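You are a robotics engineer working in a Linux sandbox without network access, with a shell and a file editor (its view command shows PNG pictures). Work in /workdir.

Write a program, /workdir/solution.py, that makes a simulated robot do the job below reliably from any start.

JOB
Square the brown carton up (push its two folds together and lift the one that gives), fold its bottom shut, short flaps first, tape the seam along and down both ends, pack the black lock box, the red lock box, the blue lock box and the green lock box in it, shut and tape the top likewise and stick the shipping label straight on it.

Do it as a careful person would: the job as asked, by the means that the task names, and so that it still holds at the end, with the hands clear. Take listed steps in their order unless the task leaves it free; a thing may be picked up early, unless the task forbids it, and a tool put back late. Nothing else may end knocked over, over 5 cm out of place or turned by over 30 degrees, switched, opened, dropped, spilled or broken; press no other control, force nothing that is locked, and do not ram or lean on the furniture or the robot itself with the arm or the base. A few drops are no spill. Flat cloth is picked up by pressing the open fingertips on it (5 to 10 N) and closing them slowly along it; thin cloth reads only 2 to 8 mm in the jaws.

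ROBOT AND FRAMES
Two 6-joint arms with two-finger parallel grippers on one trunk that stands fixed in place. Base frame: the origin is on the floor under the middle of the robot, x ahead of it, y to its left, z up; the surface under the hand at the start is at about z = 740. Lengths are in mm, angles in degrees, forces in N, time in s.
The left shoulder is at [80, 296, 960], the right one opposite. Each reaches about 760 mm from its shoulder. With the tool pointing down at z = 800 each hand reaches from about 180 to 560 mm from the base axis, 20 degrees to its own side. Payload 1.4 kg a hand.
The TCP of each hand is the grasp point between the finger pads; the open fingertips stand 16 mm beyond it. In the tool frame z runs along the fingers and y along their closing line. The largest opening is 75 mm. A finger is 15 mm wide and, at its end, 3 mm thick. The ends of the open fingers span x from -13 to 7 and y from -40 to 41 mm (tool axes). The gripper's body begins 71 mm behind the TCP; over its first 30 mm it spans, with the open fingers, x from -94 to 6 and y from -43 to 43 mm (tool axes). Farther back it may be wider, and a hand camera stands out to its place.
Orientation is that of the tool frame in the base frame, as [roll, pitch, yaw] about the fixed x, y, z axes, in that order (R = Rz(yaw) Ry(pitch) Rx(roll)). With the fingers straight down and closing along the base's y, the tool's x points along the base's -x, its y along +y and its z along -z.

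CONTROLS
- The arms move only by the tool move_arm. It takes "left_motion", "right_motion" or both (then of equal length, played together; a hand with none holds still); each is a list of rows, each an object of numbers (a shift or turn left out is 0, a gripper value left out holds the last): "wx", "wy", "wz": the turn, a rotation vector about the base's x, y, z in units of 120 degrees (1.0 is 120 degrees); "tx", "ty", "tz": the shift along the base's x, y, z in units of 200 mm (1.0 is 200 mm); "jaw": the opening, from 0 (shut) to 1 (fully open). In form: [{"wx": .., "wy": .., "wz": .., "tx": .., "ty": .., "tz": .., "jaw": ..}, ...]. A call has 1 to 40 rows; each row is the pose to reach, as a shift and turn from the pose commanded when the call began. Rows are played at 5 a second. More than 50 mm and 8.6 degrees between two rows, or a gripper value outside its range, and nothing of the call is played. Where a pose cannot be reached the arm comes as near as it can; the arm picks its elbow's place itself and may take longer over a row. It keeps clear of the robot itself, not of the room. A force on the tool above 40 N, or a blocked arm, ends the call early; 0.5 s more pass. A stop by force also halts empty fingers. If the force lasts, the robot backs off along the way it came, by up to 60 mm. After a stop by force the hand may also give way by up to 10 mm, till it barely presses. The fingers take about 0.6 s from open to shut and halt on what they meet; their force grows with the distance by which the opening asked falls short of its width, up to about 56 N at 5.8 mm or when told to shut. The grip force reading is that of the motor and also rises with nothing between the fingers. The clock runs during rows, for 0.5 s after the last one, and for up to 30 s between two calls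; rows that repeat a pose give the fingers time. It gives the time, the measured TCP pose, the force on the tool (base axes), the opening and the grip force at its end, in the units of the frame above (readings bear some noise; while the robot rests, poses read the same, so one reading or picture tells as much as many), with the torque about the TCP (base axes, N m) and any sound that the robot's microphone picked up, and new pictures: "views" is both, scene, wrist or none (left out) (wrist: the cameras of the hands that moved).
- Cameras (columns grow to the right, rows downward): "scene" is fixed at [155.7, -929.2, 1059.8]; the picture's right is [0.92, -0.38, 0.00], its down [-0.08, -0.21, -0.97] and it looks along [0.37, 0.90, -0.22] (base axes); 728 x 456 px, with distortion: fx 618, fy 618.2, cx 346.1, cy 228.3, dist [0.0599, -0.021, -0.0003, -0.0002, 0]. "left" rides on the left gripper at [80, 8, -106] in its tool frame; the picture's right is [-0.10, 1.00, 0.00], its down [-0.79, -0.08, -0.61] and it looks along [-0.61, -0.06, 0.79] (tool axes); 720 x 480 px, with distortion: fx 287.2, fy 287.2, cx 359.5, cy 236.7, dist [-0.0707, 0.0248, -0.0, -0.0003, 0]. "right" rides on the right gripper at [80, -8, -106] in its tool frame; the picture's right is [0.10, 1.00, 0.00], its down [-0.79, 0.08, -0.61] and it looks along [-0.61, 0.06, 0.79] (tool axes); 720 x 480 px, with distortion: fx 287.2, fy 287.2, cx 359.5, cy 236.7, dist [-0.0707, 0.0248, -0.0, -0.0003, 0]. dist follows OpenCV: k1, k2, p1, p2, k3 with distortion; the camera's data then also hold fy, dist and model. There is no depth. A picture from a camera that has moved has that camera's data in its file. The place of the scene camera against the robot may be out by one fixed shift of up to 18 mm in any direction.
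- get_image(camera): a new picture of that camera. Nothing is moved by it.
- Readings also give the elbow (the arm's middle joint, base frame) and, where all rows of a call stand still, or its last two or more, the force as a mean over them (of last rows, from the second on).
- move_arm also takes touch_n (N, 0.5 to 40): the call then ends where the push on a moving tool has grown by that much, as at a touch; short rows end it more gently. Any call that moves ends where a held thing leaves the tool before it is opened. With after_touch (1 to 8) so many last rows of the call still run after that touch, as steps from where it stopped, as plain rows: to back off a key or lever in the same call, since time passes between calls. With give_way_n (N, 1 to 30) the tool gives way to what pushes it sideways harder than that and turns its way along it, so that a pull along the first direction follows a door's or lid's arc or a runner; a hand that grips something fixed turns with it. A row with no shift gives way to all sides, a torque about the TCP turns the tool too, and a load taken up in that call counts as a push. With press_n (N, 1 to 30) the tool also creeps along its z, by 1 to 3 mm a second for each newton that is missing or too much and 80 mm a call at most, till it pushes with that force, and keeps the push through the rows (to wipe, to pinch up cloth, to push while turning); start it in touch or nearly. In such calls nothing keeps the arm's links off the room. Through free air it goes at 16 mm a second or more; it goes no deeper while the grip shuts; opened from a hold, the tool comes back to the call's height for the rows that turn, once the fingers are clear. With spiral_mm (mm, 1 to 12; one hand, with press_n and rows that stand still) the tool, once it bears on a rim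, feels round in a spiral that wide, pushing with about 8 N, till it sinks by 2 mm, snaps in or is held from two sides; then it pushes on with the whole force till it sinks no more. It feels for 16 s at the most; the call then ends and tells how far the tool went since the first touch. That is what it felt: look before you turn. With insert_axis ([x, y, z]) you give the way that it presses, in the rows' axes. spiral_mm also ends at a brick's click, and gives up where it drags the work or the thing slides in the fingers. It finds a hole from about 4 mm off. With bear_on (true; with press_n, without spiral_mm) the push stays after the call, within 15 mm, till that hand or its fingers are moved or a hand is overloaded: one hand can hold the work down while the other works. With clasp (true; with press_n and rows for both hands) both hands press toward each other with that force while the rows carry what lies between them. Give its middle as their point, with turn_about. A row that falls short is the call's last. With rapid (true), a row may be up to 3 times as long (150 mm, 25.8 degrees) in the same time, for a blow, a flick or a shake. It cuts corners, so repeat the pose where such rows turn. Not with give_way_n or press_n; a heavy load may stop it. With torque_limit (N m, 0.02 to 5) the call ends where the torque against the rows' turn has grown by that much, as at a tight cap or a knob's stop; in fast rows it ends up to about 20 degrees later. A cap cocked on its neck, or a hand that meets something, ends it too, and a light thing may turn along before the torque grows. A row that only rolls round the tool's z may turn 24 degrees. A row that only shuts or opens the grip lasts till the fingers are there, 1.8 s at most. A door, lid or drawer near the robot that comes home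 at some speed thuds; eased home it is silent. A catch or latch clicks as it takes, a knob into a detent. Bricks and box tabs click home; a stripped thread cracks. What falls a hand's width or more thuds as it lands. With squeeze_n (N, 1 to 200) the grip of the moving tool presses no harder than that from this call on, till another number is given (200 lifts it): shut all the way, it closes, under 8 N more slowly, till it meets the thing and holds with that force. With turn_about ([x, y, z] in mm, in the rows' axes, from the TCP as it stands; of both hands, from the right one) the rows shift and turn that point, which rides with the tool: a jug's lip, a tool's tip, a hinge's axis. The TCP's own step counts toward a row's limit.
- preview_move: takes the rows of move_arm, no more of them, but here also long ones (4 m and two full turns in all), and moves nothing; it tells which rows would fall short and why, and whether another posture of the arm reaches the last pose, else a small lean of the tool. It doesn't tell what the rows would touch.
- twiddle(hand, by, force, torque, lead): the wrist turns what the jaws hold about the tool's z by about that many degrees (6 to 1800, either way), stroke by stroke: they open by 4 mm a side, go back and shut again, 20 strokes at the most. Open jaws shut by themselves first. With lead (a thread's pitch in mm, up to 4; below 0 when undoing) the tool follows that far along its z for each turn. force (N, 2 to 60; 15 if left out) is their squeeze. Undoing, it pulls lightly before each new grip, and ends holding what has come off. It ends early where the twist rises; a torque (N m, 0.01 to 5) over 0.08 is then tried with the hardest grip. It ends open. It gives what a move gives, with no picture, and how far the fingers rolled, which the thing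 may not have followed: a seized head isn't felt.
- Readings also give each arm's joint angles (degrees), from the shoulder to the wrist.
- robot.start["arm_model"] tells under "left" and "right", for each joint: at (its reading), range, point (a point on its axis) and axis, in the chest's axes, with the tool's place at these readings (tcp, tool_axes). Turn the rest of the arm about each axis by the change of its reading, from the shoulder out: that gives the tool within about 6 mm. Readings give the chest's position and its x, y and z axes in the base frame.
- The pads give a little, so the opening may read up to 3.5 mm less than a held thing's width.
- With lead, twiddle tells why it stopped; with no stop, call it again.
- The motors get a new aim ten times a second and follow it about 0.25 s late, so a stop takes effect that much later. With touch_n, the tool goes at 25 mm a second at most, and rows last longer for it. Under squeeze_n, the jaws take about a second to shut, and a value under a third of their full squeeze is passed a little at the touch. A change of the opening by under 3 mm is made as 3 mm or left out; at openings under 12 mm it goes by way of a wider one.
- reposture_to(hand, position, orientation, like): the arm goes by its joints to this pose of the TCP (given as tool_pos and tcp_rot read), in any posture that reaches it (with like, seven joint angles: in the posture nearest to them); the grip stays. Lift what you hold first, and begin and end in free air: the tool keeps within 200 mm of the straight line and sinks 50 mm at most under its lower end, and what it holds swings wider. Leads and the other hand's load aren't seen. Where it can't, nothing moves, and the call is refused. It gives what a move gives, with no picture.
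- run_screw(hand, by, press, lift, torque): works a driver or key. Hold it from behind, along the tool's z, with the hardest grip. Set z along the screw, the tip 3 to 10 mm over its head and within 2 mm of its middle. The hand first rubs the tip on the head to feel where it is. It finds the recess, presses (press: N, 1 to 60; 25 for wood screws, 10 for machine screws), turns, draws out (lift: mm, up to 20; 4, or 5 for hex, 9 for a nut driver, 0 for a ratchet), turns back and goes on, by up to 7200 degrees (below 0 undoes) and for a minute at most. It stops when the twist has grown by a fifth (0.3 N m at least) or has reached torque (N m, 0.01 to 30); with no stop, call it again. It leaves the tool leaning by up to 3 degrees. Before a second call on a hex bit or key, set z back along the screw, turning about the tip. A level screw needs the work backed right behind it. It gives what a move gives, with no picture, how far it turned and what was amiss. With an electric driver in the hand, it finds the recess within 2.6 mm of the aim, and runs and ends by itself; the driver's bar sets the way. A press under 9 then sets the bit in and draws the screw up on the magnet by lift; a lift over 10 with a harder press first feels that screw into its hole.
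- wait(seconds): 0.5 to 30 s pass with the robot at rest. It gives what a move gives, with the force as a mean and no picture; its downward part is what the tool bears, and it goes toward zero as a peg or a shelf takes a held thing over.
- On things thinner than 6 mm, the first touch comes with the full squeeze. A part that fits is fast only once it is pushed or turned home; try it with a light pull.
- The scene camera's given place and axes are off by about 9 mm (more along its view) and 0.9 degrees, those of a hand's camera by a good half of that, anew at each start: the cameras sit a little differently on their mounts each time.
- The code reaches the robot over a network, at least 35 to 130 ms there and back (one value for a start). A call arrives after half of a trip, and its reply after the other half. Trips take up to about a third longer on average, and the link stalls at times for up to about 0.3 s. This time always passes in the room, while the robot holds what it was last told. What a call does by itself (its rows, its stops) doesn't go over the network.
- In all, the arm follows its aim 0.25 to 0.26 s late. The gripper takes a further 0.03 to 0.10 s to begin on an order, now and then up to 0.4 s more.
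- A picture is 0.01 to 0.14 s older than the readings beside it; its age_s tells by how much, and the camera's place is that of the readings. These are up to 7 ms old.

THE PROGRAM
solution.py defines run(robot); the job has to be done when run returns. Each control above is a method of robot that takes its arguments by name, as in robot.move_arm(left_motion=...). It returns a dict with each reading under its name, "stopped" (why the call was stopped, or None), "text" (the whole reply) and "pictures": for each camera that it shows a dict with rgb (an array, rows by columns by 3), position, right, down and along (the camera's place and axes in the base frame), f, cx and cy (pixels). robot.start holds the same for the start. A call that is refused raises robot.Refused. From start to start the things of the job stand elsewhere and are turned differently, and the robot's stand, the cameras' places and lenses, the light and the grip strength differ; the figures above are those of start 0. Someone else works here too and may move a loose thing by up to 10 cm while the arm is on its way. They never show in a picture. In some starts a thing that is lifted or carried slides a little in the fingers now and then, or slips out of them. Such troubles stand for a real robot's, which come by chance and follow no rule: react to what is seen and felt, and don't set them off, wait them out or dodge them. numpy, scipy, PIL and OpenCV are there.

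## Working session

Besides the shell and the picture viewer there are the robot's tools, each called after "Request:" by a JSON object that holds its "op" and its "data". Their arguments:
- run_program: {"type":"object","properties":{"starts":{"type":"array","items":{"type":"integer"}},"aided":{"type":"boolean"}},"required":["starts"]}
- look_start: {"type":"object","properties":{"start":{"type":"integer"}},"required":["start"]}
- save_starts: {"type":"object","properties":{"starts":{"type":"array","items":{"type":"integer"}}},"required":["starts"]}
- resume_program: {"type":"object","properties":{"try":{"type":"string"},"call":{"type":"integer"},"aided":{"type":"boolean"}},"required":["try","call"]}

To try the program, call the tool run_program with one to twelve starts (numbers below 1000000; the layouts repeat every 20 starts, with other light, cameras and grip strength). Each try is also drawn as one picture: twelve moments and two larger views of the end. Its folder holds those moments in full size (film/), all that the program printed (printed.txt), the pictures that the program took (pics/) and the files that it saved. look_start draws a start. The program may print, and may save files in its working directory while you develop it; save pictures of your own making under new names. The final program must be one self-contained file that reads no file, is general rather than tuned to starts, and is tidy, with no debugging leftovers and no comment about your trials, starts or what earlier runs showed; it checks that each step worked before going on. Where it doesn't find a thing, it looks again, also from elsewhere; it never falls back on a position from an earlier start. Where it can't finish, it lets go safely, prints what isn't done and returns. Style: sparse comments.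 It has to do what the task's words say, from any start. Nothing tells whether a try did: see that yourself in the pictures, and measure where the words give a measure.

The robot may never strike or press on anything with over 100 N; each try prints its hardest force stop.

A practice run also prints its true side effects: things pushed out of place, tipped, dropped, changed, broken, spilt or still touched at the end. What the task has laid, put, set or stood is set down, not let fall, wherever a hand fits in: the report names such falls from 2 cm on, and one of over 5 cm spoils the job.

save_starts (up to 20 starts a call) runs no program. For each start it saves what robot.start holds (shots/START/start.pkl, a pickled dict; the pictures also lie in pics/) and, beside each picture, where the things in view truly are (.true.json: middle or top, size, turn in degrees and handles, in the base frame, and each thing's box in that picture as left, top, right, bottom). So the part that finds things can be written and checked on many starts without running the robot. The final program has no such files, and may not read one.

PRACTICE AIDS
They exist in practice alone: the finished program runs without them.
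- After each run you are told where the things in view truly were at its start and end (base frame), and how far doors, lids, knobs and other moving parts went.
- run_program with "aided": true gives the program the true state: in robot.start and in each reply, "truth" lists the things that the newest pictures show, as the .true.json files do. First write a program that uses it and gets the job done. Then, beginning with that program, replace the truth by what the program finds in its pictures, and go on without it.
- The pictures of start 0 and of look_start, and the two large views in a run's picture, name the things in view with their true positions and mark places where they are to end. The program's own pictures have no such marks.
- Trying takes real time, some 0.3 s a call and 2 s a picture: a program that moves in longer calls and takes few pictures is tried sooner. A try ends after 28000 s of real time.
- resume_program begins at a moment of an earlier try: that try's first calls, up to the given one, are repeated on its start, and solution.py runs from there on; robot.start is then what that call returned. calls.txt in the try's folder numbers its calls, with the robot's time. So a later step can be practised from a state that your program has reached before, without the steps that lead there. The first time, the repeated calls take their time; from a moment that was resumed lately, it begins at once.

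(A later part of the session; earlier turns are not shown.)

```bash
cd /workdir; cat dev/job.py dev/gun.py
```

```text
LONG, WIDE, TALL, FLAP, CARD = 223., 153., 91., 75., 3.5
SIDES = (0, 90, 180, 270)


def carton_pose(x, y, yaw, height=None):
    """The middle of the carton's walls, z toward the end that is worked on: standing, or (no height) lying with that end toward the robot."""
    if height is None:
        return pose([x, y, TABLE + (WIDE + CARD) / 2], turn(Z, yaw) @ turn(Y, -90))
    return pose([x, y, TABLE + height], turn(Z, yaw))


def flap_pose(side, angle):
    """A flap's frame in the carton's: origin on its crease, z toward its edge, x outward. Side is the wall's bearing."""
    across, up = (WIDE / 2, TALL / 2) if side % 180 == 0 else (LONG / 2, TALL / 2 - CARD)
    return pose(R=turn(Z, side)) @ pose([across, 0, up], turn(-Y, angle))


LOOKS = ((330, 330, 1010, 0, 12, 0), (300, 400, 1000, 40, 15, 0), (330, 300, 980, -50, 20, 0), (400, 330, 940, -75, 40, 0),
         (430, 200, 980, -20, 30, -25), (380, 60, 960, -30, 20, 10), (420, 120, 960, 35, 25, 0), (320, 120, 1030, -10, 30, 0),
         (330, 240, 920, 0, 25, -30))


class Job(Body):
    def survey(self):
        """Pictures of the table from many sides, which also tell how the arms truly stand."""
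        views = [self.view(h) for h in HANDS]
        for i in range(len(LOOKS)):
            paths = {}
            for h, k in (('right', i), ('left', (i + 5) % len(LOOKS))):
                x, y, z, yaw, tilt, side = LOOKS[k]
                s = SIDE[h]
                paths[h] = self.between(h, self.arms[h].q, ik(h, pose([x, y * s, z], facing(yaw * s, tilt, side * s)))[0])
            self.play(paths, hold=2, jaw={h: 0 for h in HANDS}, views='wrist')
            views += [self.view(h) for h in HANDS]
        self.fit = calibrate(views, self.arms)
        return views

    def square(self, C):
        """C: the flat carton's lower long wall, x toward the top flaps, y toward the fold at its end."""
        self.blocks['carton'] = block(C, [-122, -262, 0], [122, 112, 13])
        tilt, side, roll, y = combinations([28, 36, 45], np.arange(-50, 31, 10), [90, -90], [10, 40, 70, 95])
        way = np.array([[-135, 0, 40], [-135, 0, 6], [-116, 0, 6], [-114, 0, 3]])
        pins = C @ tip_at(way + y[:, None, None] * Y, facing(0, tilt, side, roll)[:, None])
        i, score = self.best('left', pins, ('carton', 'table'), 0, 4 * (roll > 0) - tilt / 10 - np.abs(side + 15) / 8 - np.abs(y - 40) / 30)
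        print('pin', tilt[i], side[i], roll[i], y[i], score)
        if score < 0:
            raise Failed('no room to hold the flat carton down')
        pin = pins[i]

        def on_wall(angle, x, R):
            angle = np.asarray(angle, float)
            c, s = np.cos(np.radians(angle)), np.sin(np.radians(angle))
            r, out = np.interp(angle, [0, 45, 90, 110], [154.5, 149, 142, 138]), np.interp(angle, [0, 6, 45, 90], [1, 6, 7, 6])
            p = np.stack([0 * c, -109.5 - r * c - out * s, 4 + r * s - out * c], -1)
            return C @ tip_at(p + x * X, turn(X, np.interp(angle, [20, 90], [0, 10])) @ R)

        self.travel(left=pin[0], jaw={'left': 0})
        self.go(left=pin[1], speed=60)
        self.go(left=pin[2], speed=25)
        self.go(left=pin[3], speed=5, push={'left': -12 * Z})
        tilt, side, yaw, x = combinations([-10, 0, 10, 20, 30, 40], [3, 10], [-30, -15, 0, 15, 30], [-30, -15, 0, 15, 30])
        R = facing(yaw, tilt, side)
        arcs = on_wall([0, 10, 30, 60, 90, 115, 135], x[:, None, None], R[:, None])
        i, score = self.best('right', arcs, ('carton', 'table'), 0, -np.abs(yaw) / 6 - np.abs(tilt - 10) / 12 - np.abs(x + 15) / 20, False)
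        print('lift', tilt[i], side[i], yaw[i], x[i], score)
        if score < 0:
            raise Failed('no room to lift the fold of the carton')
        at = lambda *angles: on_wall(angles, x[i], R[i])
        start = shifted(at(0)[0], -6 * C[:3, 1])
        self.travel(right=shifted(start, 65 * Z), jaw={'right': 0})
        self.go(right=start, speed=60)
        self.go(right=at(0), speed=10, push={'right': 4 * unit(pin[3, :3, 3] * [1, 1, 0] - start[:3, 3] * [1, 1, 0])})
        self.go(right=at(6, 12, 20, 30), speed=35)
        self.go(right=at(40, 50, 60), speed=60, push={'right': C[:3, 1]})
        self.state()
        top, low = 133, 60
        for attempt in range(5):
            self.go(right=at(*np.linspace(low, top, 8)[1:]), speed=110, hold=25, push={'right': -Z})
            self.state()
            low = 62
            self.go(right=at(*np.linspace(top, low, 8)[1:]), speed=70, hold=2, push={'right': 0 * Z})
            self.state()
            angle = self.wall_angle()
            if angle > 87:
                break
            top = min(top + (90 - angle) * .5, 145)
        self.go(left=shifted(pin[3], -70 * pin[3, :3, 2]), right=shifted(self.right.goal, 40 * Z), push={'left': 0 * Z})
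        del self.blocks['carton']
        self.put_carton(carton_pose(*C[:2, 3], bearing(C[:3, 0])))

    def put_carton(self, K, flaps=(0, 0, 0, 0), below=FLAP):
        self.carton, self.flaps, self.below = K, dict(zip(SIDES, flaps)), below
        self.blocks['carton inside'] = block(K, [-WIDE / 2, -LONG / 2, -TALL / 2 - below], [WIDE / 2, LONG / 2, TALL / 2])
        for side, angle in self.flaps.items():
            half = (LONG if side % 180 == 0 else WIDE) / 2
            self.blocks[f'carton wall {side}'] = block(K @ flap_pose(side, 0), [-2, -half, -TALL - below], [2, half, 0])
            self.blocks[f'carton flap {side:03}'] = block(K @ flap_pose(side, angle), [-2, 2 - half, 0], [2, half - 2, FLAP])

    def outline(self):
        return np.transpose(combinations([-WIDE / 2 - 2, WIDE / 2 + 2], [-LONG / 2 - 2, LONG / 2 + 2], [-TALL / 2 - self.below, TALL / 2 + FLAP]))

    def ranked(self, h, T, skip=(), width=None, bonus=0., alone=True, most=15, count=200):
        """The tool paths T[i] that are within reach and free, best first, with their scores."""
        room = np.minimum(self.arms[h].room(T).min(1), 15)
        steady = np.abs(np.diff(ik(h, T)[0], axis=1)).max((1, 2), initial=0) < 45
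        order = np.argsort(-room - bonus)
        order = order[((room > 2) & steady)[order]]
        found = []
        for k in range(0, min(len(order), 1600), 40):
            i = order[k:k + 40]
            gap = self.clearance(h, T[i], skip, width, alone).min(1)
            found += [(min(r, g / most * 15) + b, j) for j, r, g, b in zip(i, room[i], gap, (bonus + 0 * room)[i]) if g > 0]
            if len(found) >= count:
                break
        return sorted(found, reverse=True)

    def pair(self, paths, ranks, widths=(0, 0)):
        """Of two hands' ranked paths, the best two that keep apart."""
        pairs = sorted(((a + b, i, j) for a, i in ranks['left'] for b, j in ranks['right']), reverse=True)
        pairs = np.array(pairs[:60] + pairs[60::max(len(pairs) // 240, 1)]).reshape(-1, 3)
        best = (-999, None, None)
        for k in range(0, len(pairs), 20):
            score, i, j = pairs[k:k + 20].T
            i, j = i.astype(int), j.astype(int)
            gap = self.arm_gap(paths['left'][i], paths['right'][j], widths).min(1)
            score = np.where(gap > 4, score + np.minimum(gap, 20), -999)
            best = max(best, (score.max(), i[score.argmax()], j[score.argmax()]), key=lambda b: b[0])
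        return best

    def on_flap(self, side, angles, along, R, r=60.):
        """Tool poses with the shut fingertips on the outside of a flap."""
        F = self.carton @ flap_pose(side, np.asarray(angles, float))
        return tip_at(apply(F, np.stack(np.broadcast_arrays(6., along, r), -1)), R, [-1.5, 0, 12])

    def fold_pair(self, sides, top):
        angles = np.r_[-22, -22, np.linspace(0, top, 6)]
        inward, sideways, roll, along, change = combinations(np.arange(-40, 41, 10), np.arange(-40, 41, 10), np.arange(0, 360, 30), [0], [0, .5])
        lean = 1 - change[:, None] * np.clip(angles / top, 0, 1)
        R = turn(Y, inward[:, None] * lean) @ turn(X, sideways[:, None] * lean) @ (DOWN @ turn(Z, roll))[:, None]
        bonus = -np.abs(inward - 10) / 10 - np.abs(sideways) / 10 - np.abs(along) / 20
        options = []
        for order in (sides, sides[::-1]):
            paths, ranks = {}, {}
            for h, side in zip(HANDS, order):
                paths[h] = self.on_flap(side, angles, along[:, None], self.carton[:3, :3] @ turn(Z, side) @ R)
                paths[h][:, 0, 2, 3] += 40
                ranks[h] = self.ranked(h, paths[h], ('carton inside', *(f'carton flap {s:03}' for s in sides)), 0, bonus, count=60)
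            score, i, j = self.pair(paths, ranks)
            print(order, score, len(ranks['left']), len(ranks['right']), [(inward[k], sideways[k], roll[k], along[k], change[k]) for k in (i, j) if k is not None])
            options.append((score, order, i, j))
        score, order, i, j = max(options, key=lambda o: o[0])
        if i is None:
            raise Failed('no room to fold the flaps')

        def at(*angles):
            out = {}
            for h, side, k in zip(HANDS, order, (i, j)):
                lean = 1 - change[k] * np.clip(np.array(angles) / top, 0, 1)
                R = turn(Y, inward[k] * lean) @ turn(X, sideways[k] * lean) @ DOWN @ turn(Z, roll[k])
                out[h] = self.on_flap(side, angles, along[k], self.carton[:3, :3] @ turn(Z, side) @ R)
            return out
        self.pushing = dict(zip(HANDS, order))
        return at

    def bend(self, at, angles, force):
        """Pushes two flaps over step by step, each time with the force that the last step took."""
        forces = {h: force for h in HANDS}
        for a in angles:
            inward = {h: -(self.carton @ flap_pose(side, a))[:3, 0] for h, side in self.pushing.items()}
            self.go(**at(a), speed=45, push={h: inward[h] * forces[h] for h in HANDS}, hold=1)
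            felt = np.mean([self.arms[h].exerted() @ inward[h] for h in HANDS])
            forces = {h: np.clip(.5 * forces[h] + .5 * felt, .5 * force, 2 * force) for h in HANDS}
            self.state(self.count, a, round(felt, 1), [(self.arms[h].tip - apply(self.arms[h].goal, TIP)) @ (self.carton @ flap_pose(side, a))[:3, :3] for h, side in self.pushing.items()])

    def best(self, h, T, skip=(), width=None, bonus=0., alone=True):
        """Of the tool paths T[i], the index and score of the one with most room to joint limits and to things."""
        room = self.arms[h].room(T).min(1)
        score = np.where(room > 2, np.minimum(room, 15), -999.)
        for i in np.argsort(-score - bonus)[:300]:
            if score[i] > 0:
                jump = np.abs(np.diff(ik(h, T[i])[0], axis=0)).max(initial=0)
                score[i] = min(score[i], self.clearance(h, T[i], skip, width, alone).min()) + 1000 - 99 * (jump > 45)
        score = score - 1000
        i = np.argmax(score + bonus)
        return i, score[i]

    def stand_up(self, goal, sag=4.):
        """Takes the lying carton by its upper long flap, lets it swing under the hand and stands it at the goal."""
        K, t = self.carton, np.linspace(0, 1, 9)[1:]
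        corners = self.outline()
        start = bearing(K[:3, 1]) - 90
        y, swing, roll, off, way_round = combinations([-50, -25, 0, 25, 50], np.arange(-45, 46, 15), [90, -90], [0, -10, -20], [0, 1])
        yaws = (bearing(goal[:3, 0]) - start) % 180 - np.array([[0], [180]])
        path = pose(blend(K, goal, t)[:, :3, 3], turn(Z, start + np.interp(t, [.2, 1], [0, 1]) * yaws) @ turn(Y, 90 * t - 90))
        path = shifted(path, (TABLE + np.interp(t, [.3, .6], [0, 15]) - apply(path[:, :, None], corners)[..., 2].min(-1))[..., None] * Z)
        ends = pose(goal[:3, 3], path[:, -1:, :3, :3])
        bend = np.interp(t, [0, .4], [-12, -sag])
        grips = pose(y[:, None] * Y + 54 * Z, turn(X, swing) @ DOWN @ turn(Z, roll))
        first = K @ pose(flap_pose(0, 0)[:3, 3]) @ pose(54 * Z, turn(-Y, off)) @ pose(-54 * Z) @ grips
        carried = (np.concatenate([path, ends, ends], 1) @ flap_pose(0, np.r_[bend, -sag, 0]))[way_round] @ grips[:, None]
        ways = np.concatenate([(first @ pose(-55 * Z))[:, None], first[:, None], carried, carried[:, -1:] @ pose(-45 * Z)], 1)
        found = {h: self.best(h, ways, 'carton', 20, off / 4 - np.abs(y) / 20 - np.abs(swing) / 20) for h in HANDS}
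        h = max(HANDS, key=lambda h: found[h][1] + off[found[h][0]] / 4)
        i, score = found[h]
        print('stand', found, h, y[i], swing[i], roll[i], off[i], yaws[way_round[i]])
        if score < 0:
            for h in HANDS:
                r = self.arms[h].room(ways); print(h, (r > 0).sum(0), r[r.min(1).argmax()])
            raise Failed('no way to stand the carton up')
        way = ways[i]
        self.travel(**{h: way[0]}, jaw={h: 36})
        self.go(**{h: way[1]}, speed=60)
        self.stay(h, jaw={h: 0}, hold=4, squeeze_n=25)
        self.state()
        self.go(**{h: way[2:-3]}, speed=100, spin=30, hold=3)
        self.state()
        self.go(**{h: way[-3]}, speed=30)
        self.state()
        self.go(**{h: way[-2]}, spin=20, hold=2)
        self.state()
        self.stay(h, jaw={h: 36}, hold=3)
        self.go(**{h: way[-1]}, speed=80)
        self.state()


ROLLER, GUN_MASS = np.array([148., -53.5, 30.]), .44
GUN_BALLS = np.array([[35 + 38 * np.cos(a), 7 + 38 * np.sin(a), z, 18] for a in np.arange(0, 6.2, .63) for z in (17, 43)] +
                     [[x, -19, 29, 20] for x in (-135, -105, -75, -45)] +
                     [[x, y, z, 13] for x, y in ((148, -53.5), (126, -37), (104, -25)) for z in (13, 30, 47)])


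def gun_on(S, along, up, lean):
    """The gun with its roller's axle at a place over the seam S, leaning forward from the upright."""
    along, up, lean = np.broadcast_arrays(along, up, np.asarray(lean, float))
    return S @ pose(np.stack([along, 0 * along, up], -1), turn(Y, lean) @ np.array([[0, -1, 0], [0, 0, 1], [-1, 0, 0.]])) @ pose(-ROLLER)


class GunJob(Job):
    def put_gun(self, F):
        self.gun = F
        self.blocks['gun roll'] = block(F, [-19, -47, 0], [89, 61, 58])
        self.blocks['gun handle'] = block(F, [-153, -31, 0], [0, -7, 48])
        self.blocks['gun head'] = block(F, [60, -64, 0], [154, -20, 58])

    def take_gun(self, grip):
        arm, T = self.right, self.gun @ grip
        self.travel(right=T @ pose(-65 * Z), jaw={'right': 50})
        self.go(right=T, speed=70, hold=1)
        self.stay('right', jaw={'right': 0}, hold=4, squeeze_n=200)
        self.grip = grip
        arm.held = np.c_[apply(inv(grip), GUN_BALLS[:, :3]), GUN_BALLS[:, 3]]
        arm.load = (6, apply(inv(grip), [20, -8, 28]), GUN_MASS)
        arm.point = apply(inv(grip), ROLLER)
        for name in [n for n in self.blocks if n.startswith('gun')]:
            del self.blocks[name]
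        self.go(right=shifted(T, 35 * Z), speed=60, hold=1)

    def lay_gun(self, F):
        arm, T = self.right, F @ self.grip
        self.travel(right=shifted(T, 35 * Z))
        self.go(right=T, speed=40)
        arm.held, arm.load, arm.point = np.zeros((0, 4)), None, TIP
        self.stay('right', hold=1)
        self.stay('right', jaw={'right': 50}, hold=2)
        self.go(right=T @ pose(-65 * Z), speed=100)
        self.put_gun(F)

    def look(self, h, target, toward, distance=(150, 190, 230), most=60, skip=(), **options):
        """Takes a picture of a point, from as near to the wanted direction as there is room."""
        s, rng = SIDE[h], np.random.default_rng(0)
        mount = pose([80, 8 * s, -106], axes([-.61, -.06 * s, .79], x=[-.1 * s, 1, 0])) @ pose(R=turn(X, 20))
        off = rng.normal(0, 1, (3000, 3)) * rng.uniform(0, most / 2, (3000, 1))
        far = rng.choice(distance, 3000)
        R = turn(off) @ axes(-unit(toward), x=np.cross(toward, [.3, .5, .8])) @ turn(Z, rng.uniform(0, 360, 3000))
        T = pose(target - R[:, :, 2] * far[:, None], R) @ inv(mount)
        bonus = -np.degrees(np.arccos(np.clip(-R[:, :, 2] @ unit(toward), -1, 1))) / 2 - far / 20 - apart(T, self.arms[h].goal)[1] / 30
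        found = self.ranked(h, T[:, None], skip, None, bonus, False, count=30)
        if not found:
            raise Failed(f'no place for the {h} camera')
        self.travel(**{h: T[found[0][1]]}, skip=skip, hold=2, views='wrist', **options)
        return self.view(h)

    def roll(self, s, z, lean, force, normal=None, speed=35, **options):
        """One step of the gun's roller along the seam. Contact corrects the surface's place, the readings correct the drift."""
        S = self.seam
        self.go(left=self.left.goal, right=gun_on(S @ pose(self.bias + self.trim), s, z, lean) @ self.grip, speed=speed, spin=15, hold=1,
                rows=int(1.5 * abs(force[0] - self.right.push @ S[:3, 0]) + .5 * abs(force[2] - self.right.push[2])),
                push={'right': S[:3, :3] @ force, 'left': -.45 * force[0] * S[:3, 0] - 18 * Z}, **options)
        err = apply(inv(S), self.right.tip) - [s, 0, z] - self.bias
        if normal is not None:
            self.bias = self.bias + normal * (err @ normal)
            err -= normal * (err @ normal)
        self.trim = np.clip(self.trim - .6 * err, -20, 20)
        self.state(self.count, s, z, lean, 'F', self.right.exerted() @ S[:3, :3], 'err', err, 'bias', self.bias, 'trim', self.trim)

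    def steady(self, rights):
        """The left fingertips press the carton down beside the seam, clear of these poses of the right hand."""
        along, azimuth, tilt, roll = combinations([65, 80], np.arange(220, 330, 15), [30, 40, 50, 60], np.arange(0, 360, 30))
        T = tip_at(apply(self.seam, np.c_[along, 0 * along - 53, 0 * along]), facing(azimuth, tilt, 0, roll))
        ways = shifted(T[:, None], np.array([30, 0])[:, None] * Z)
        score, i = np.array(self.ranked('left', ways, ('carton inside', 'carton flap', 'carton wall'), 0, -tilt / 10, count=400)).T
        i = i.astype(int)
        gap = np.min([self.arm_gap(T[i], right[None], (0, None)) for right in rights], 0)
        k = np.argmax(np.minimum(gap, 12) + score / 3)
        print('steady', gap[k], score[k], along[i[k]], azimuth[i[k]], tilt[i[k]], roll[i[k]])
        self.go(left=shifted(self.left.goal, 25 * Z), push={'left': 0 * Z}, speed=50)
        self.travel(left=ways[i[k], 0], jaw={'left': 0})
        self.go(left=shifted(T[i[k]], 2 * Z), speed=50)
        self.go(left=T[i[k]], speed=5, push={'left': -14 * Z})
        self.state(self.count, 'steady', self.left.exerted(), apply(inv(self.seam), self.left.tip))

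    def tape(self):
        self.seam = self.carton @ pose((TALL / 2 + 2) * Z, turn(Z, 90))
        self.bias, self.trim = np.zeros(3), np.zeros(3)
        self.travel(right=gun_on(self.seam, -160, -60, 0) @ self.grip)
        self.roll(-138, -65, 0, 0 * X)
        self.roll(-127, -65, 0, 1.5 * X, X)
        for z, f in ((-65, 4), (-45, 4), (-45, 5), (-25, 5), (-25, 6), (-4, 6)):
            self.roll(-125, z, 0, f * X, X)
        self.roll(-126, -2, 1, 0 * X)
        self.roll(-122, 19, 2, 0 * X)
        self.roll(-98, 19, 4, 0 * X)
        self.roll(-96, 13, 5, -2 * Z, Z)
        for s in (-96, -75, -50, -20):
            self.roll(s, 12, np.interp(s, [-100, -15], [5, 12]), -6 * Z, Z)
        self.steady(gun_on(self.seam, [60, 105, 130, 125, 125, 128.], [12, 12, 12, -20, -70, -70.], [25, 38, 42, 46, 46, 36]) @ self.grip)
        for s in (15, 45, 75, 108):
            self.roll(s, 12, np.interp(s, [-15, 105], [12, 40]), -6 * Z, Z)
        self.roll(113, 14, 42, 0 * X)
        self.roll(133, 12, 44, 0 * X)
        self.roll(133, -6, 46, 0 * X)
        self.roll(126, -6, 47, -1.5 * X, X)
        for z, f in ((-6, 6), (-25, 6), (-25, 5), (-48, 5), (-48, 4), (-70, 4)):
            self.roll(125, z, 47, -f * X, X)
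        for s, lean in ((125, 41), (126, 36), (128, 31)):
            self.roll(s, -70, lean, -4 * X)
            if 'snap' in str(self.reply.get('heard')):
                break
        self.roll(135, -70, lean, 0 * X)
        self.go(right=gun_on(self.seam, [160, 160], [-60, 40], [38, 25]) @ self.grip)
        self.go(left=self.above('left', 30), push={'left': 0 * Z}, speed=60)
```

```bash
cd /workdir; cat dev/fold.py dev/rig.py; cat dev/build.sh dev/o.sh dev/last.sh; cat dev/dry.py
```

```text
SHORT_STEPS = np.array([-22, -22, 0, 20, 35, 50, 70, 90, 105, 118])
LONG_STEPS = np.array([-15, -15, 0, 15, 30, 44, 58, 74, 90])
PINCH_STEPS = np.array([0, 15, 27, 38, 45, 52])
FOOT = np.array([-52, 0, -16.5])
SHORT_FLAPS = ('carton inside', 'carton flap 090', 'carton flap 270')


class FoldJob(GunJob):
    def set_flaps(self, *flaps):
        self.put_carton(self.carton, flaps, self.below)

    def flap_ways(self, side, angles, along):
        """Ways of pushing a flap through these angles with the shut fingertips, and how good each is."""
        inward, sideways, roll, change = combinations(np.arange(-40, 41, 10), np.arange(-45, 46, 15), np.arange(0, 360, 30), [0, .5])
        lean = 1 - change[:, None] * np.clip(angles / angles[-1], 0, 1)
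        R = turn(Y, inward[:, None] * lean) @ turn(X, sideways[:, None] * lean) @ (DOWN @ turn(Z, roll))[:, None]
        ways = self.on_flap(side, angles, along, self.carton[:3, :3] @ turn(Z, side) @ R)
        ways[:, 0, 2, 3] += 45
        self.info = np.c_[inward, sideways, roll, change]
        return ways, -np.abs(inward - 25 + angles[2]) / 6 - np.abs(sideways) / 15

    def foot_ways(self, side):
        """Ways of pressing both short flaps down with the long edge of the fingers, leaving room for one long flap."""
        lean, way_round, skew, x = combinations(np.arange(-40, 41, 10), [90, -90], [-20, -10, 0, 10, 20], [-10, -20, -30])
        R = turn(Y, lean) @ turn(Z, way_round + skew) @ DOWN @ turn(Y, 34)
        feet = self.carton @ pose(R=turn(Z, side)) @ tip_at(x[:, None] * X + (TALL / 2 - 8) * Z, R, FOOT)
        self.info = np.c_[lean, way_round, skew, x]
        return shifted(feet[:, None], np.array([95, 45, 0, 0, 0, 0, 30, 95])[:, None] * Z), -np.abs(lean) / 10 - np.abs(skew) / 10

    def pinch_ways(self, side):
        """Ways of taking a flap by a corner, turning it inward and letting it go."""
        end, y, swing, roll = combinations([1, -1], [70, 80, 90, 98], np.arange(30, 81, 10), [90, -90])
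        grips = pose(np.c_[0 * y, end * y, 0 * y + 56], turn(X, -end * swing) @ DOWN @ turn(Z, roll))
        ways = self.carton @ flap_pose(side, np.r_[0, PINCH_STEPS, PINCH_STEPS[2]]) @ grips[:, None]
        ways[:, [0, -1]] = ways[:, [0, -1]] @ pose(-65 * Z)
        self.info = np.c_[end, y, swing, roll]
        return ways, -np.abs(y - 80) / 10

    def plan_long(self):
        options = []
        for side in (0, 180):
            ways, bonus = self.pinch_ways(side); wi = self.info
            feet, ease = self.foot_ways(side); fi = self.info
            self.set_flaps(-5, 98, -5, 98)
            ranks = {'left': self.ranked('left', ways, ('carton inside', f'carton flap {side:03}'), 4, bonus, most=6, count=80)}
            self.set_flaps(*np.roll([42, 90, -10, 90], side // 90))
            ranks['right'] = self.ranked('right', feet, SHORT_FLAPS, 0, ease, most=8, count=40)
            score, i, j = self.pair({'right': feet, 'left': ways[:, [0, 1, 1, 2, 3, 4, 4, 4]]}, ranks)
            if i is not None:
                options.append((score, side, ways[i], feet[j], wi[i], fi[j]))
        self.set_flaps(0, 70, 0, 70)
        return sorted(options, key=lambda o: -o[0])

    def plan_pair(self, sides, angles, alongs):
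        options, skip = [], ('carton inside', *(f'carton flap {side:03}' for side in sides))
        for order in (sides, sides[::-1]):
            for along in alongs:
                paths, ranks, info = {}, {}, {}
                for h, side in zip(HANDS, order):
                    paths[h], bonus = self.flap_ways(side, angles, along if side == sides[0] else -along)
                    ranks[h] = self.ranked(h, paths[h], skip, 0, bonus, count=60)
                score, i, j = self.pair(paths, ranks)
                if i is not None:
                    options.append((score, dict(zip(HANDS, order)), {'left': paths['left'][i], 'right': paths['right'][j]}, along, self.info[i], self.info[j]))
        return sorted(options, key=lambda o: -o[0])

    def bear(self, side, angle, force, drag=0.):
        """A force across a flap, with a share along it that presses the carton on the table."""
        return -force * (self.carton @ flap_pose(side, angle))[:3, :3] @ [1, 0, drag]

    def push_pair(self, sides, angles, forces, alongs=(0,)):
        """Two fingertips push opposite flaps over, so that their forces on the carton cancel."""
        self.park(*HANDS)
        self.locate()
        options = self.plan_pair(sides, angles, alongs)
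        if not options:
            raise Failed('no room to fold the flaps')
        score, sides, ways = options[0][:3]
        print(score, sides, *options[0][3:])
        at = lambda k: {h: ways[h][k] for h in HANDS}
        self.travel(**at(0), jaw={h: 0 for h in HANDS})
        self.go(**at(1), speed=80)
        self.go(**at(2), speed=40)
        for k, force in enumerate(forces, 3):
            self.go(**at(k), speed=45, push={h: self.bear(sides[h], angles[k], force) for h in HANDS}, hold=1 + 15 * (k == len(angles) - 1))
            self.state(self.count, angles[k], self.left.exerted(), self.right.exerted())
        back = np.flatnonzero(angles >= .45 * angles[-1])[::-1]
        self.go(**at(back), speed=70, push={h: 0 * Z for h in HANDS})
        self.go(**{h: self.above(h, 60) for h in HANDS})
        self.state(self.count, 'free')

    def fold_short(self):
        self.push_pair((90, 270), SHORT_STEPS, (4.5, 4.5, 4.5, 3.5, 2.5, 2.5, 2.5))
        self.set_flaps(0, 70, 0, 70)

    def fold_long(self):
        self.park(*HANDS)
        self.locate()
        options = self.plan_long()
        if not options:
            raise Failed('no room to fold the long flaps')
        score, side, pinch, foot = options[0][:4]
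        print(score, side, *options[0][4:])
        self.travel(left=pinch[0], right=foot[0], jaw={'right': 0, 'left': 30})
        self.right.point = FOOT
        self.go(left=pinch[1], right=foot[1], speed=60)
        self.go(left=pinch[1], right=foot[2], speed=40, push={'right': -4 * Z}, jaw={'left': 0}, squeeze_n=30, hold=2)
        self.state(self.count, 'foot', self.right.exerted())
        self.go(left=pinch[2:5], spin=20, push={'left': -3 * Z}, hold=1)
        self.go(right=foot[-1], speed=80, push={'right': 0 * Z})
        self.right.point = TIP
        self.go(left=pinch[5:7], spin=20)
        self.state(self.count, 'turned')
        other = 180 - side
        self.set_flaps(*np.roll([PINCH_STEPS[-1], 88, 0, 88], side // 90))
        ways, bonus = zip(*[self.flap_ways(other, LONG_STEPS, along * (1 - other / 90)) for along in (-35, -20, -5)])
        ways, bonus = np.concatenate(ways), np.concatenate([b + 2 * k for k, b in enumerate(bonus)])
        found = self.ranked('right', ways, SHORT_FLAPS + (f'carton flap {other:03}', f'carton wall {other}'), 0, bonus, False, 8, 60)
        if not found:
            raise Failed('no room to fold the last flap')
        way = ways[found[0][1]]
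        print(found[0], self.info[found[0][1] % len(self.info)], found[0][1] // len(self.info))
        self.travel(right=way[0])
        self.go(right=way[1], speed=80)
        self.go(right=way[2], speed=40)
        for k, j in zip(range(3, len(way)), (6, 6, 5, 4, 3, 3)):
            force = self.bear(other, LONG_STEPS[k], 6)
            self.go(left=pinch[j], right=way[k], speed=45, spin=25, push={'right': force, 'left': -force * [1, 1, 0] - 2 * Z}, hold=1)
            self.state(self.count, LONG_STEPS[k], self.left.exerted(), self.right.exerted())
        self.stay('left', push={'left': 0 * Z})
        self.stay('left', jaw={'left': 26}, hold=2)
        self.go(left=pinch[7], speed=60)
        self.state(self.count, 'let go')
        self.set_flaps(*np.roll([28, 90, 90, 90], side // 90))
        self.hold_shut(side)
        self.go(right=self.above('right', 60), push={'right': 0 * Z})
        self.state(self.count, 'held', self.left.exerted())

    def hold_shut(self, side, angles=np.array([10, 10, 28, 45, 60, 75, 90]), width=40):
        """The left hand presses the last flap down and holds both, a finger on either side of the seam."""
        self.locate()
        tilt, way_round, y = combinations(np.arange(0, 56, 5), [90, -90], [50, 60, 70, 80, 90])
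        R = self.carton[:3, :3] @ turn(-X, tilt) @ turn(Z, way_round) @ DOWN
        tips = apply(self.carton @ flap_pose(side, angles), [3.5, 0, 55]) - (width / 2 + 1.5) * self.carton[:3, :3] @ heading(side)
        tips[0, 2] += 45
        ways = tip_at(tips + y[:, None, None] * self.carton[:3, 1], R[:, None], [0, 0, 15])
        found = self.ranked('left', ways, ('carton inside', 'carton flap', 'carton wall'), width, -np.abs(tilt - 30) / 10 - y / 4, False)
        if not found:
            raise Failed('no room to hold the flaps shut')
        i = found[0][1]
        print(found[0], tilt[i], way_round[i], y[i])
        self.travel(left=ways[i, 0], jaw={'left': width})
        self.go(left=ways[i, 1:3], speed=60)
        for k, force in enumerate((3.5, 6, 6.5), 3):
            self.go(left=ways[i, k], speed=45, push={'left': self.bear(side, angles[k], force)})
            self.state(self.count, self.left.exerted())
        self.go(left=ways[i, -1], speed=30, push={'left': -15 * Z}, hold=2, views='scene')
        self.set_flaps(90, 90, 90, 90)


import pickle, time, copy, threading, os
np.set_printoptions(precision=1, suppress=True, linewidth=200, legacy='1.25')
_out = open('out.txt', 'a', buffering=1)
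_print = print
LIMIT = [400]


def _watch():
    while time.process_time() < LIMIT[0]:
        time.sleep(5)
    _print('watchdog', flush=True)
    os._exit(3)


threading.Thread(target=_watch, daemon=True).start()


def print(*a, **k):
    _print(*a, file=_out)


class Dev:
    """Logging and resuming."""
    quiet = False

    def resume(self, src=None, cal=None):
        self.log, self.shots = [], {}
        if src and os.path.exists(f'/workdir/runs/{src}/log2.pkl'):
            self.log = [l for l in pickle.load(open(f'/workdir/runs/{src}/log2.pkl', 'rb')) if l['reply']['time'] <= self.reply['time'] + .01]
            for h in HANDS:
                self.arms[h].__dict__.update(copy.deepcopy(self.log[-1]['arms'][h]))
            self.__dict__.update(copy.deepcopy(self.log[-1].get('memo', {})))
            self.count = self.log[-1]['n']
            if 'seen' not in self.__dict__:
                self.seen = pickle.load(open(f'/workdir/runs/{src}/seen.pkl', 'rb'))
        elif src:
            old = [l for l in pickle.load(open(f'/workdir/runs/{src}/log.pkl', 'rb')) if l[2]['time'] <= self.reply['time'] + .01]
            self.count = old[-1][0]
            for h in HANDS:
                arm = self.arms[h]
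                arm.aim = old[-1][1][h]
                arm.lead = ik(h, arm.aim)[0] - arm.q
        else:
            self.count = 0
        if cal:
            for h, p in pickle.load(open(f'/workdir/dev/{cal}.pkl', 'rb')).items():
                self.arms[h].par = p
        Body.take(self, self.reply)
        self.t0 = time.time()
        print('resumed', self.count, self.reply['time'])
        return self

    def take(self, reply):
        before = {h: self.arms[h].read for h in HANDS}
        Body.take(self, reply)
        self.count += 1
        self.__dict__.setdefault('seen', {}).update({t['name']: t for t in reply.get('truth', [])})
        extra = [k + ': ' + str(v) for k, v in reply.items() if v and not any(s in k for s in (
            'tool_pos', 'tcp_rot', 'force', 'torque', 'width', 'joint', 'elbow', 'chest', 'text', 'time', 'truth', 'pictures'))]
        s = f"#{self.count} t={reply['time']} ({time.time() - self.t0:.0f})"
        for h, a in self.arms.items():
            if apart(before[h], a.read)[0] > .25 or np.any(a.push):
                p = apply(a.now, a.point)
                s += f" | {h[0]} {p} err {p - apply(a.goal, a.point)} F {a.exerted()} w {a.width}"
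        if not self.quiet or extra:
            print(s, *extra)
        memo = {k: v for k, v in self.__dict__.items() if k in getattr(self, 'MEMO', ())}
        self.log.append({'n': self.count, 'arms': {h: copy.deepcopy(a.__dict__) for h, a in self.arms.items()}, 'memo': copy.deepcopy(memo),
                         'reply': {k: v for k, v in reply.items() if k not in ('pictures', 'text')}})
        for h in reply.get('pictures') or {}:
            if h in HANDS:
                self.shots[self.count, h] = {k: v for k, v in self.view(h).__dict__.items() if k not in ('rgb', 'free')} | {'width': self.arms[h].width}
                cv2.imwrite(f'c{self.count:03d}_{h}.png', reply['pictures'][h]['rgb'][..., 2::-1])
            else:
                cv2.imwrite(f'c{self.count:03d}_{h}.png', reply['pictures'][h]['rgb'][..., 2::-1])

    def save(self):
        pickle.dump(self.log, open('log2.pkl', 'wb'))
        pickle.dump(self.shots, open('shots.pkl', 'wb'))

    def truth(self):
        return {t['name'].replace('brown carton ', ''): t for t in self.reply.get('truth', [])}

    def carton_true(self, end='bottom'):
        T, P, Q = self.truth(), [], []
        s = 1 if end == 'bottom' else -1
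        for n, t in T.items():
            w = n.split()
            if n == 'brown carton':
                P.append([-76.5, 0, 0]); Q.append(t['centre'])
            elif 'pivot' in t and w[0] in ('front', 'back', 'left', 'right'):
                c = {'front': [-76.5, 0, 46], 'back': [76.5, 0, 46], 'left': [0, 111.5, 42], 'right': [0, -111.5, 42]}[w[0]]
                P.append([c[0], c[1], c[2] * {'wall': 0, 'bottom': 1, 'top': -1}[w[1]]]); Q.append(t['centre' if w[1] == 'wall' else 'pivot'])
        if len(P) < 3:
            return None
        P, Q = np.array(P, float) * [s, 1, s], np.array(Q, float)
        R = Rotation.align_vectors(Q - Q.mean(0), P - P.mean(0))[0].as_matrix()
        return pose(Q.mean(0) - R @ P.mean(0), R)

    def state(self, *a):
        T, K = self.truth(), self.carton_true()
        print('    ', *a, K is not None and f"K {K[:3, 3]} yaw {bearing(K[:3, 1]) - 90:.1f}" + (f" z {K[:3, 2].round(2).tolist()}" if abs(K[2, 2]) < .9995 else ''),
              *[''.join(w[0] for w in k.split()[:2]) + '=' + str(round(t['now'])) for k, t in sorted(T.items()) if 'now' in t and (abs(t['now']) > 2.5 and k not in ('back wall', 'left wall'))])


def looking(hand, eye, at, up=None):
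    """Tool pose that puts the camera at eye, looking at a point, with the picture's top toward up."""
    s = SIDE[hand]
    mount = pose([80, 8 * s, -106], axes([-.61, -.06 * s, .79], x=[-.1 * s, 1, 0]))
    d = unit(np.subtract(at, eye))
    up = np.array([60, 300 * s, 0]) - np.multiply(eye, [1, 1, 0]) - 300 * Z if up is None else np.asarray(up, float)
    return pose(eye, axes(d, y=-up)) @ inv(mount)


class Rig(Dev, FoldJob):
    MEMO = ("seam", "bias", "trim", "end", "grip", "flaps", "below", 'carton', 'blocks', 'gun', 'boxes', 'label', 'notes', 'start', 'seen')

    def things(self, start=None):
        T = pickle.load(open('/workdir/dev/layouts.pkl', 'rb'))[start % 20] if start is not None else self.seen
        for n, t in T.items():
            F = pose([*t['centre'][:2], TABLE], turn(Z, t['yaw'])) if 'yaw' in t and 'centre' in t else None
            if 'lock box' in n and 'goal' not in n:
                self.blocks[n] = block(F, [-48, -28, 0], [48, 28, 36])
            elif 'leaflet' in n:
                self.blocks['leaflet'] = block(F, [-t['size'][0] / 2, -t['size'][1] / 2, 0], [t['size'][0] / 2, t['size'][1] / 2, 270])
            elif 'shipping label' in n and 'goal' not in n:
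                self.blocks['feeder'] = block(F, [-60, -57, 0], [60, 96, 77])
            elif 'gun' in n:
                self.gun = F
                self.blocks['gun roll'] = block(F, [-19, -47, 0], [89, 61, 58])
                self.blocks['gun handle'] = block(F, [-153, -31, 0], [0, -7, 48])
                self.blocks['gun head'] = block(F, [60, -64, 0], [154, -20, 58])

    def locate(self):
        K = self.carton_true(getattr(self, 'end', 'bottom'))
        if K is not None and K[2, 2] > .9:
            self.put_carton(carton_pose(*K[:2, 3], wrap(bearing(K[:3, 1]) - 90, 180), TALL / 2 + self.below), list(self.flaps.values()), self.below)

    def wall_angle(self):
        return 180 - self.truth()['back wall']['now']

    def flat_frame(self):
        t = self.truth()['brown carton']
        return pose([*t['centre'][:2], TABLE], turn(Z, t['yaw'] + 90))


def run(robot):
    g = Rig(robot).resume(*SRC)
    try:
        main(g)
    except Failed as e:
        print('FAILED', e)
    finally:
        g.save()
#!/bin/bash
cd /workdir/dev; cat core.py vision.py space.py motion.py job.py gun.py fold.py rig.py "$@" > ../solution.py; python3 -m py_compile ../solution.py
#!/bin/bash
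# compact log of the last run
cd /workdir; R=$(ls -dt runs/*/ | head -1); echo $R
sed -E 's/^(#[0-9]+) t=.* (heard: .*|stopped.*)$/\1 \2/; s/bb=90 fb=90 lb=90 rb=90//; s/([0-9]\.[0-9])[0-9]{4,}/\1/g; s/ +/ /g; s/\[ /[/g; s/ \]/]/g' $R/out.txt | cut -c1-${1:-200} | awk '/^#/{printf "%s; ", $0; next}1'; tail -n 6 $R/printed.txt | cut -c1-300
#!/bin/bash
# last.sh cols scale cam [crop]: montage of the last run's pictures and its log
cd /workdir; R=$(ls -dt runs/*/ | head -1); echo $R; cat $R/out.txt | cut -c1-250; tail -n 8 $R/printed.txt | cut -c1-300
F=$(ls $R/c[0-9]*${3:-}.png 2>/dev/null | sed "s/\$/${4:-}/"); [ -n "$F" ] && python3 dev/mont.py v/m.png ${1:-3} ${2:-0.66} $F; true
# dry run of an experiment against a perfect robot: prints reach failures
import os, sys
os.makedirs('/tmp/dry', exist_ok=True); os.chdir('/tmp/dry')
open('out.txt','w').close()
exec(open('/workdir/solution.py').read())
class Fake:
    Refused = Exception
    def __init__(s):
        src = SRC[0]; n = int(sys.argv[1])
        if os.path.exists(f'/workdir/runs/{src}/log2.pkl'):
            l = [l for l in pickle.load(open(f'/workdir/runs/{src}/log2.pkl','rb')) if l['n']==n][0]; s.start = dict(l['reply']); s.aim = {h: l['arms'][h]['aim'] for h in HANDS}
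        else:
            l = [l for l in pickle.load(open(f'/workdir/runs/{src}/log.pkl','rb')) if l[0]==n][0]; s.start = dict(l[2]); s.aim = dict(l[1])
        s.r = dict(s.start)
    def move_arm(s, **a):
        r = dict(s.r); r.pop('pictures', None)
        for h in HANDS:
            if h+'_motion' in a:
                row = a[h+'_motion'][-1]; A = s.aim[h]
                s.aim[h] = pose(A[:3,3]+200*np.array([row['tx'],row['ty'],row['tz']]), turn(120*np.array([row['wx'],row['wy'],row['wz']]))@A[:3,:3])
                T = fk(h, G[0].arms[h].q)
                r[h+'_tool_pos'] = list(T[:3,3]); r[h+'_tcp_rot'] = list(Rotation.from_matrix(T[:3,:3]).as_euler('xyz', degrees=True))
                n = len(a[h+'_motion'])
        r['time'] = round(r['time']+n*.2+.6,1); r['stopped']=None
        s.r = r
        return r
G=[None]
def _view(self, h):
    s = SIDE[h]; M = self.arms[h].read @ pose([80, 8 * s, -106], axes([-.61, -.06 * s, .79], x=[-.1 * s, 1, 0]))
    v = View({'right': M[:3,0], 'down': M[:3,1], 'along': M[:3,2], 'position': M[:3,3], 'rgb': np.zeros((480,720,3),np.uint8), 'f': 287., 'cx': 360., 'cy': 237.}, h, self.arms[h].read, self.arms[h].width)
    v.T = self.arms[h].camera(v.read, v.told)
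    return v
Body.view = _view
g = G[0] = Rig(Fake()).resume(*SRC)
try: main(g)
except Failed as e: print('FAILED', e)
except Exception as e:
    import traceback; print(traceback.format_exc()[-600:])
L=open('out.txt').read().splitlines()
_print('\n'.join(l[:170] for l in (L if len(sys.argv)>2 else [l for l in L if not l.startswith(('#','     '))][-25:]+L[-2:])), flush=True)
os._exit(0)
```

```bash
cd /workdir; for f in e10 e28 e29 e30 lg scan lib mont; do echo "--- $f"; cat dev/$f.py; done; ls runs | tail -40; ls shots | head -30
```

```text
--- e10


SRC = (None, None)


def main(g):
    g.quiet = True
    views = g.survey()
    pickle.dump([v.__dict__ for v in views], open('views.pkl', 'wb'))
    pickle.dump(g.seen, open('seen.pkl', 'wb'))
    print(g.fit['fit'], len(g.fit['points']), g.fit['per view'], sorted(k for k in g.seen if 'carton' not in k))
    g.stay('left', 'right')
--- e28


SRC = ('028_start0', None)


def main(g):
    g.quiet = True
    del g.blocks['carton']; g.put_carton(g.carton_true()); g.park(*HANDS)
    goal = carton_pose(425, -135, 39, TALL / 2 + FLAP)
    g.stand_up(goal)
    g.put_carton(goal)
    g.fold_short()
    g.fold_long()
    g.take_gun(pose([-66, -19, 24], facing(0, 0)))
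    g.lay_gun(pose([400, -490, TABLE], turn(Z, 60)))
    g.take_gun(pose([-47, -19, 24], facing(0, 25, 0, 180)))
    g.locate()
    g.tape()
    for z, f in ((-10, 1), (-25, 1), (-25, 2), (-40, 2), (-40, 3), (-55, 3)):
        g.roll(125, z, 46, [-f, 0, 0], X, left=g.left.goal, views='both' if z == -55 else None)
    for s, lean in ((126, 38), (129, 31), (132, 24)):
        g.roll(s, -55, lean, [-3, 0, 0], left=g.left.goal, views='both')
    g.roll(160, -55, 30, [0, 0, 0], left=g.left.goal, views='both')
    g.go(left=shifted(g.left.goal, 25 * Z), push={'left': 0 * Z}, speed=50)
    g.look('left', apply(g.seam, [113, 0, -30]), g.seam[:3, :3] @ [.8, -1, .4], (190, 230, 270, 310), 100)
--- e29


SRC = ('052_start0', None)


def main(g):
    g.quiet = True
    g.locate()
    g.tape()
    g.park('left')
    g.lay_gun(pose([400, -490, TABLE], turn(Z, 60)))
    g.look('left', apply(g.seam, [113, 0, -30]), g.seam[:3, :3] @ [1, 0, .5], (150, 190, 230), 100)
    g.look('left', apply(g.seam, [113, 0, -30]), g.seam[:3, :3] @ [.5, 1, .3], (150, 190, 230), 100)
    g.look('right', apply(g.seam, [-113, 0, -30]), g.seam[:3, :3] @ [-1, 0.3, .5], (150, 190, 230), 100)
    g.look('right', apply(g.seam, [0, 0, 0]), Z, (190, 230), 100)
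--- e30


SRC = ('051_start0', None)


def main(g):
    g.quiet = True
    g.park('left')
    g.lay_gun(pose([400, -490, TABLE], turn(Z, 60)))
    g.look('left', apply(g.seam, [113, 0, -20]), g.seam[:3, :3] @ [1, 0, .6], (120, 150, 190), 100)
    g.look('left', apply(g.seam, [113, 0, -20]), g.seam[:3, :3] @ [.3, 1, .3], (150, 190, 230), 100)
    g.look('right', apply(g.seam, [-113, 0, -10]), g.seam[:3, :3] @ [-1, 0.3, .7], (120, 150, 190), 100)
    g.look('right', apply(g.seam, [0, 0, 0]), Z, (190, 230), 100)
--- lg
exec(open('/workdir/dev/lib.py').read())
run=sys.argv[1]; L=logs(run)
for n in range(int(sys.argv[2]),int(sys.argv[3])+1):
    l=L[n]; S=l['memo'].get('seam',np.eye(4)); out=[]
    if len(sys.argv)>4: S=L[int(sys.argv[4])]['memo']['seam']
    for h in HANDS:
        a=Arm.__new__(Arm); a.__dict__.update(l['arms'][h])
        out+=[h[0],apply(inv(S),a.tip),'P',a.push@S[:3,:3],'F',a.exerted()@S[:3,:3],'C',np.array(l['reply'][h+'_contact_force'])@S[:3,:3]]
    print(n,l['reply']['time'],*out)
--- scan
# dry runs of the folding and taping over carton poses
import os, sys
os.makedirs('/tmp/dry%d'%os.getpid(), exist_ok=True); os.chdir('/tmp/dry%d'%os.getpid())
exec(open('/workdir/solution.py').read()); LIMIT[0]=1e9
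class Fake:
    start={'left_tool_pos':[317,236,955],'left_tcp_rot':[180,0,180],'right_tool_pos':[317,-99,961],'right_tcp_rot':[180,0,180],'time':0}
class Dry(FoldJob):
    count=0
    def state(s,*a): pass
    def locate(s): pass
    def play(s, paths, jaw=None, push=None, **k):
        for h,p in paths.items():
            a=s.arms[h]; a.q=p[-1]; a.read=a.aim=fk(h,a.q)
            if h in (jaw or {}): a.width=max(jaw[h],22*(len(a.held)>0))
        if len(s.right.held):
            for k in range(0,max(map(len,paths.values()))):
                T=[s.arms[h].placed(paths[h][min(k,len(paths[h])-1)]) if h in paths else s.arms[h].goal for h in HANDS]
                s.gap=min(s.gap,s.arm_gap(*T)); s.rr=min(s.rr,s.right.room(T[1]))
def trial(x,y,yaw,below,gt=25):
    global print
    out=[]
    def print(*a): out.append(a)
    g=Dry(Fake); g.gap=g.rr=99
    for a in g.arms.values(): a.par[:]=0; a.par[12:18]=ArmModel.MEAN[12:18]
    g.put_carton(carton_pose(x,y,yaw,TALL/2+below),(0,0,0,0),below)
    try:
        g.fold_short(); g.fold_long()
        g.put_gun(pose([400,-490,TABLE],turn(Z,60))); g.take_gun(pose([-47,-19,24],facing(0,gt,0,180))); g.tape()
        for z,l in ((-10,46),(-55,46),(-55,24)): g.roll(125,z,l,0*X)
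    except Failed as e: out.append((str(e),))
    f=lambda a: '%.0f'%a[0][0] if isinstance(a[0],tuple) else ('%.0f'%a[0] if not isinstance(a[0],str) else a[0][:40]+(' %.0f'%a[1] if len(a)>1 else ''))
    return ' '.join(f(a) for a in out)+' gap %.0f room %.0f'%(g.gap,g.rr)
for spec in sys.argv[1:]:
    x,y,yaw=map(float,spec.split(','))
    _print(spec,' | '.join(trial(x,y,yaw,b) for b in (75,4)),flush=True)
os._exit(0)
--- lib
import pickle, json, glob, sys, os
exec(open('/workdir/dev/core.py').read()); exec(open('/workdir/dev/vision.py').read())
np.set_printoptions(precision=1, suppress=True, linewidth=200)
def arms_of(par):
    A={h:ArmModel(h) for h in HANDS}
    for h in HANDS: A[h].par=par[h]
    return A
def load_views(f, arms=None):
    out=[]
    for d in pickle.load(open(f,'rb')):
        v=View.__new__(View); v.__dict__.update(d)
        if arms and v.hand: v.T=arms[v.hand].camera(v.read,v.told)
        out.append(v)
    return out
def truth0(s):
    T={}
    for c in ['scene','left','right']:
        for t in json.load(open(f'/workdir/shots/{s%20}/pics/000_{c}.true.json'))['things']: T[t['name']]=t
    return T
def mosaic(views,z,step=1.,lo=(50,-700),hi=(950,560)):
    G=level_grid(z,step,lo,hi); S=[v.sample(G) for v in views]
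    I=np.array([np.where(m[...,None],a,np.nan) for a,m in S],np.float32)
    import warnings; warnings.simplefilter('ignore')
    return np.nan_to_num(np.nanmedian(I,0)).astype(np.uint8), G
exec(open('/workdir/dev/space.py').read()); exec(open('/workdir/dev/motion.py').read())
def shots(run):
    out={}
    for (n,h),d in pickle.load(open(f'/workdir/runs/{run}/shots.pkl','rb')).items():
        f=f'/workdir/runs/{run}/c{n:03d}_{h}.png'
        if not os.path.exists(f): continue
        v=View.__new__(View); v.__dict__.update(d)
        v.rgb=np.ascontiguousarray(cv2.imread(f)[...,::-1]); v.free=np.full(v.rgb.shape[:2],255,np.uint8)
        v.hide(v.read,finger_hulls(d['width']),7); v.free[355:]=0
        out[n,h[0]]=v
    return out
def logs(run):
    return {l['n']:l for l in pickle.load(open(f'/workdir/runs/{run}/log2.pkl','rb'))}
def plane(v,T,xr,yr,step=.25,tick=10,label=''):
    x,y=np.meshgrid(np.arange(xr[0],xr[1],step),np.arange(yr[1],yr[0],-step))
    im=v.sample(apply(T,np.dstack([x,y,0*x])))[0][...,::-1].copy()
    o=im.copy()
    for a in range(int(np.ceil(xr[0]/tick))*tick,xr[1],tick):
        u=int((a-xr[0])/step); cv2.line(o,(u,0),(u,o.shape[0]),(255,255,0),1)
    for a in range(int(np.ceil(yr[0]/tick))*tick,yr[1],tick):
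        u=int((yr[1]-a)/step); cv2.line(o,(0,u),(o.shape[1],u),(255,255,0),1)
    im=cv2.addWeighted(im,.8,o,.2,0)
    for a in range(int(np.ceil(xr[0]/tick/2))*tick*2,xr[1],tick*2): cv2.putText(im,str(a),(int((a-xr[0])/step)+1,10),0,.35,(0,255,255),1)
    for a in range(int(np.ceil(yr[0]/tick/2))*tick*2,yr[1],tick*2): cv2.putText(im,str(a),(0,int((yr[1]-a)/step)-1),0,.35,(0,255,255),1)
    cv2.putText(im,label,(30,im.shape[0]-6),0,.5,(0,255,255),1)
    return im
def sheet(ims,cols,out='/workdir/v/m.png'):
    H=max(i.shape[0] for i in ims); W=max(i.shape[1] for i in ims)
    M=np.zeros(((len(ims)+cols-1)//cols*H,cols*W,3),np.uint8)
    for k,i in enumerate(ims):
        r,c=divmod(k,cols); M[r*H:r*H+i.shape[0],c*W:c*W+i.shape[1]]=i
    cv2.imwrite(out,M)
class NoRobot:
    start={'left_tool_pos':[317,236,955],'left_tcp_rot':[180,0,180],'right_tool_pos':[317,-99,961],'right_tcp_rot':[180,0,180]}
def model():
    b=Body(NoRobot)
    for a in b.arms.values(): a.par[:]=0; a.par[12:18]=ArmModel.MEAN[12:18]
    return b
for _f in ('job','gun','fold'): exec(open(f'/workdir/dev/{_f}.py').read())
def job():
    b=FoldJob(NoRobot)
    for a in b.arms.values(): a.par[:]=0; a.par[12:18]=ArmModel.MEAN[12:18]
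    return b
--- mont
import sys, cv2, numpy as np
# mont.py out cols scale [rot] files...
out, cols, sc = sys.argv[1], int(sys.argv[2]), float(sys.argv[3])
fs = sys.argv[4:]
ims = []
for f in fs:
    crop = None
    if '@' in f:
        f, c = f.split('@'); crop = list(map(int, c.split(',')))
    im = cv2.imread(f)
    if im is None: print('missing', f); continue
    if crop: im = im[crop[1]:crop[3], crop[0]:crop[2]]
    im = cv2.resize(im, None, fx=sc, fy=sc, interpolation=cv2.INTER_CUBIC if sc > 1 else cv2.INTER_AREA)
    cv2.putText(im, f.split('/')[-1][:-4] + ' ' + (f.split('/')[-3] if f.count('/') > 1 else ''), (4, 14), 0, 0.45, (0, 255, 255), 1, cv2.LINE_AA)
    ims.append(im)
H = max(i.shape[0] for i in ims); W = max(i.shape[1] for i in ims)
rows = (len(ims) + cols - 1) // cols
M = np.zeros((rows * H, cols * W, 3), np.uint8)
for k, i in enumerate(ims):
    r, c = divmod(k, cols); M[r*H:r*H+i.shape[0], c*W:c*W+i.shape[1]] = i
cv2.imwrite(out, M)
020_start1
021_start1
022_start1
023_start1
024_start1
025_start1
026_start1
027_start0
027_start2
027_start3
028_start0
028_start2
028_start3
029_start0
030_start1
031_start0
032_start0
033_start0
034_start0
035_start0
036_start0
037_start0
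038_start0
039_start0
040_start0
041_start0
042_start0
043_start0
044_start0
045_start0
046_start0
047_start0
048_start0
049_start0
050_start0
051_start0
052_start0
053_start0
054_start0
055_start0
0
1
10
11
12
13
14
15
16
17
18
19
2
3
4
5
6
7
8
9
```

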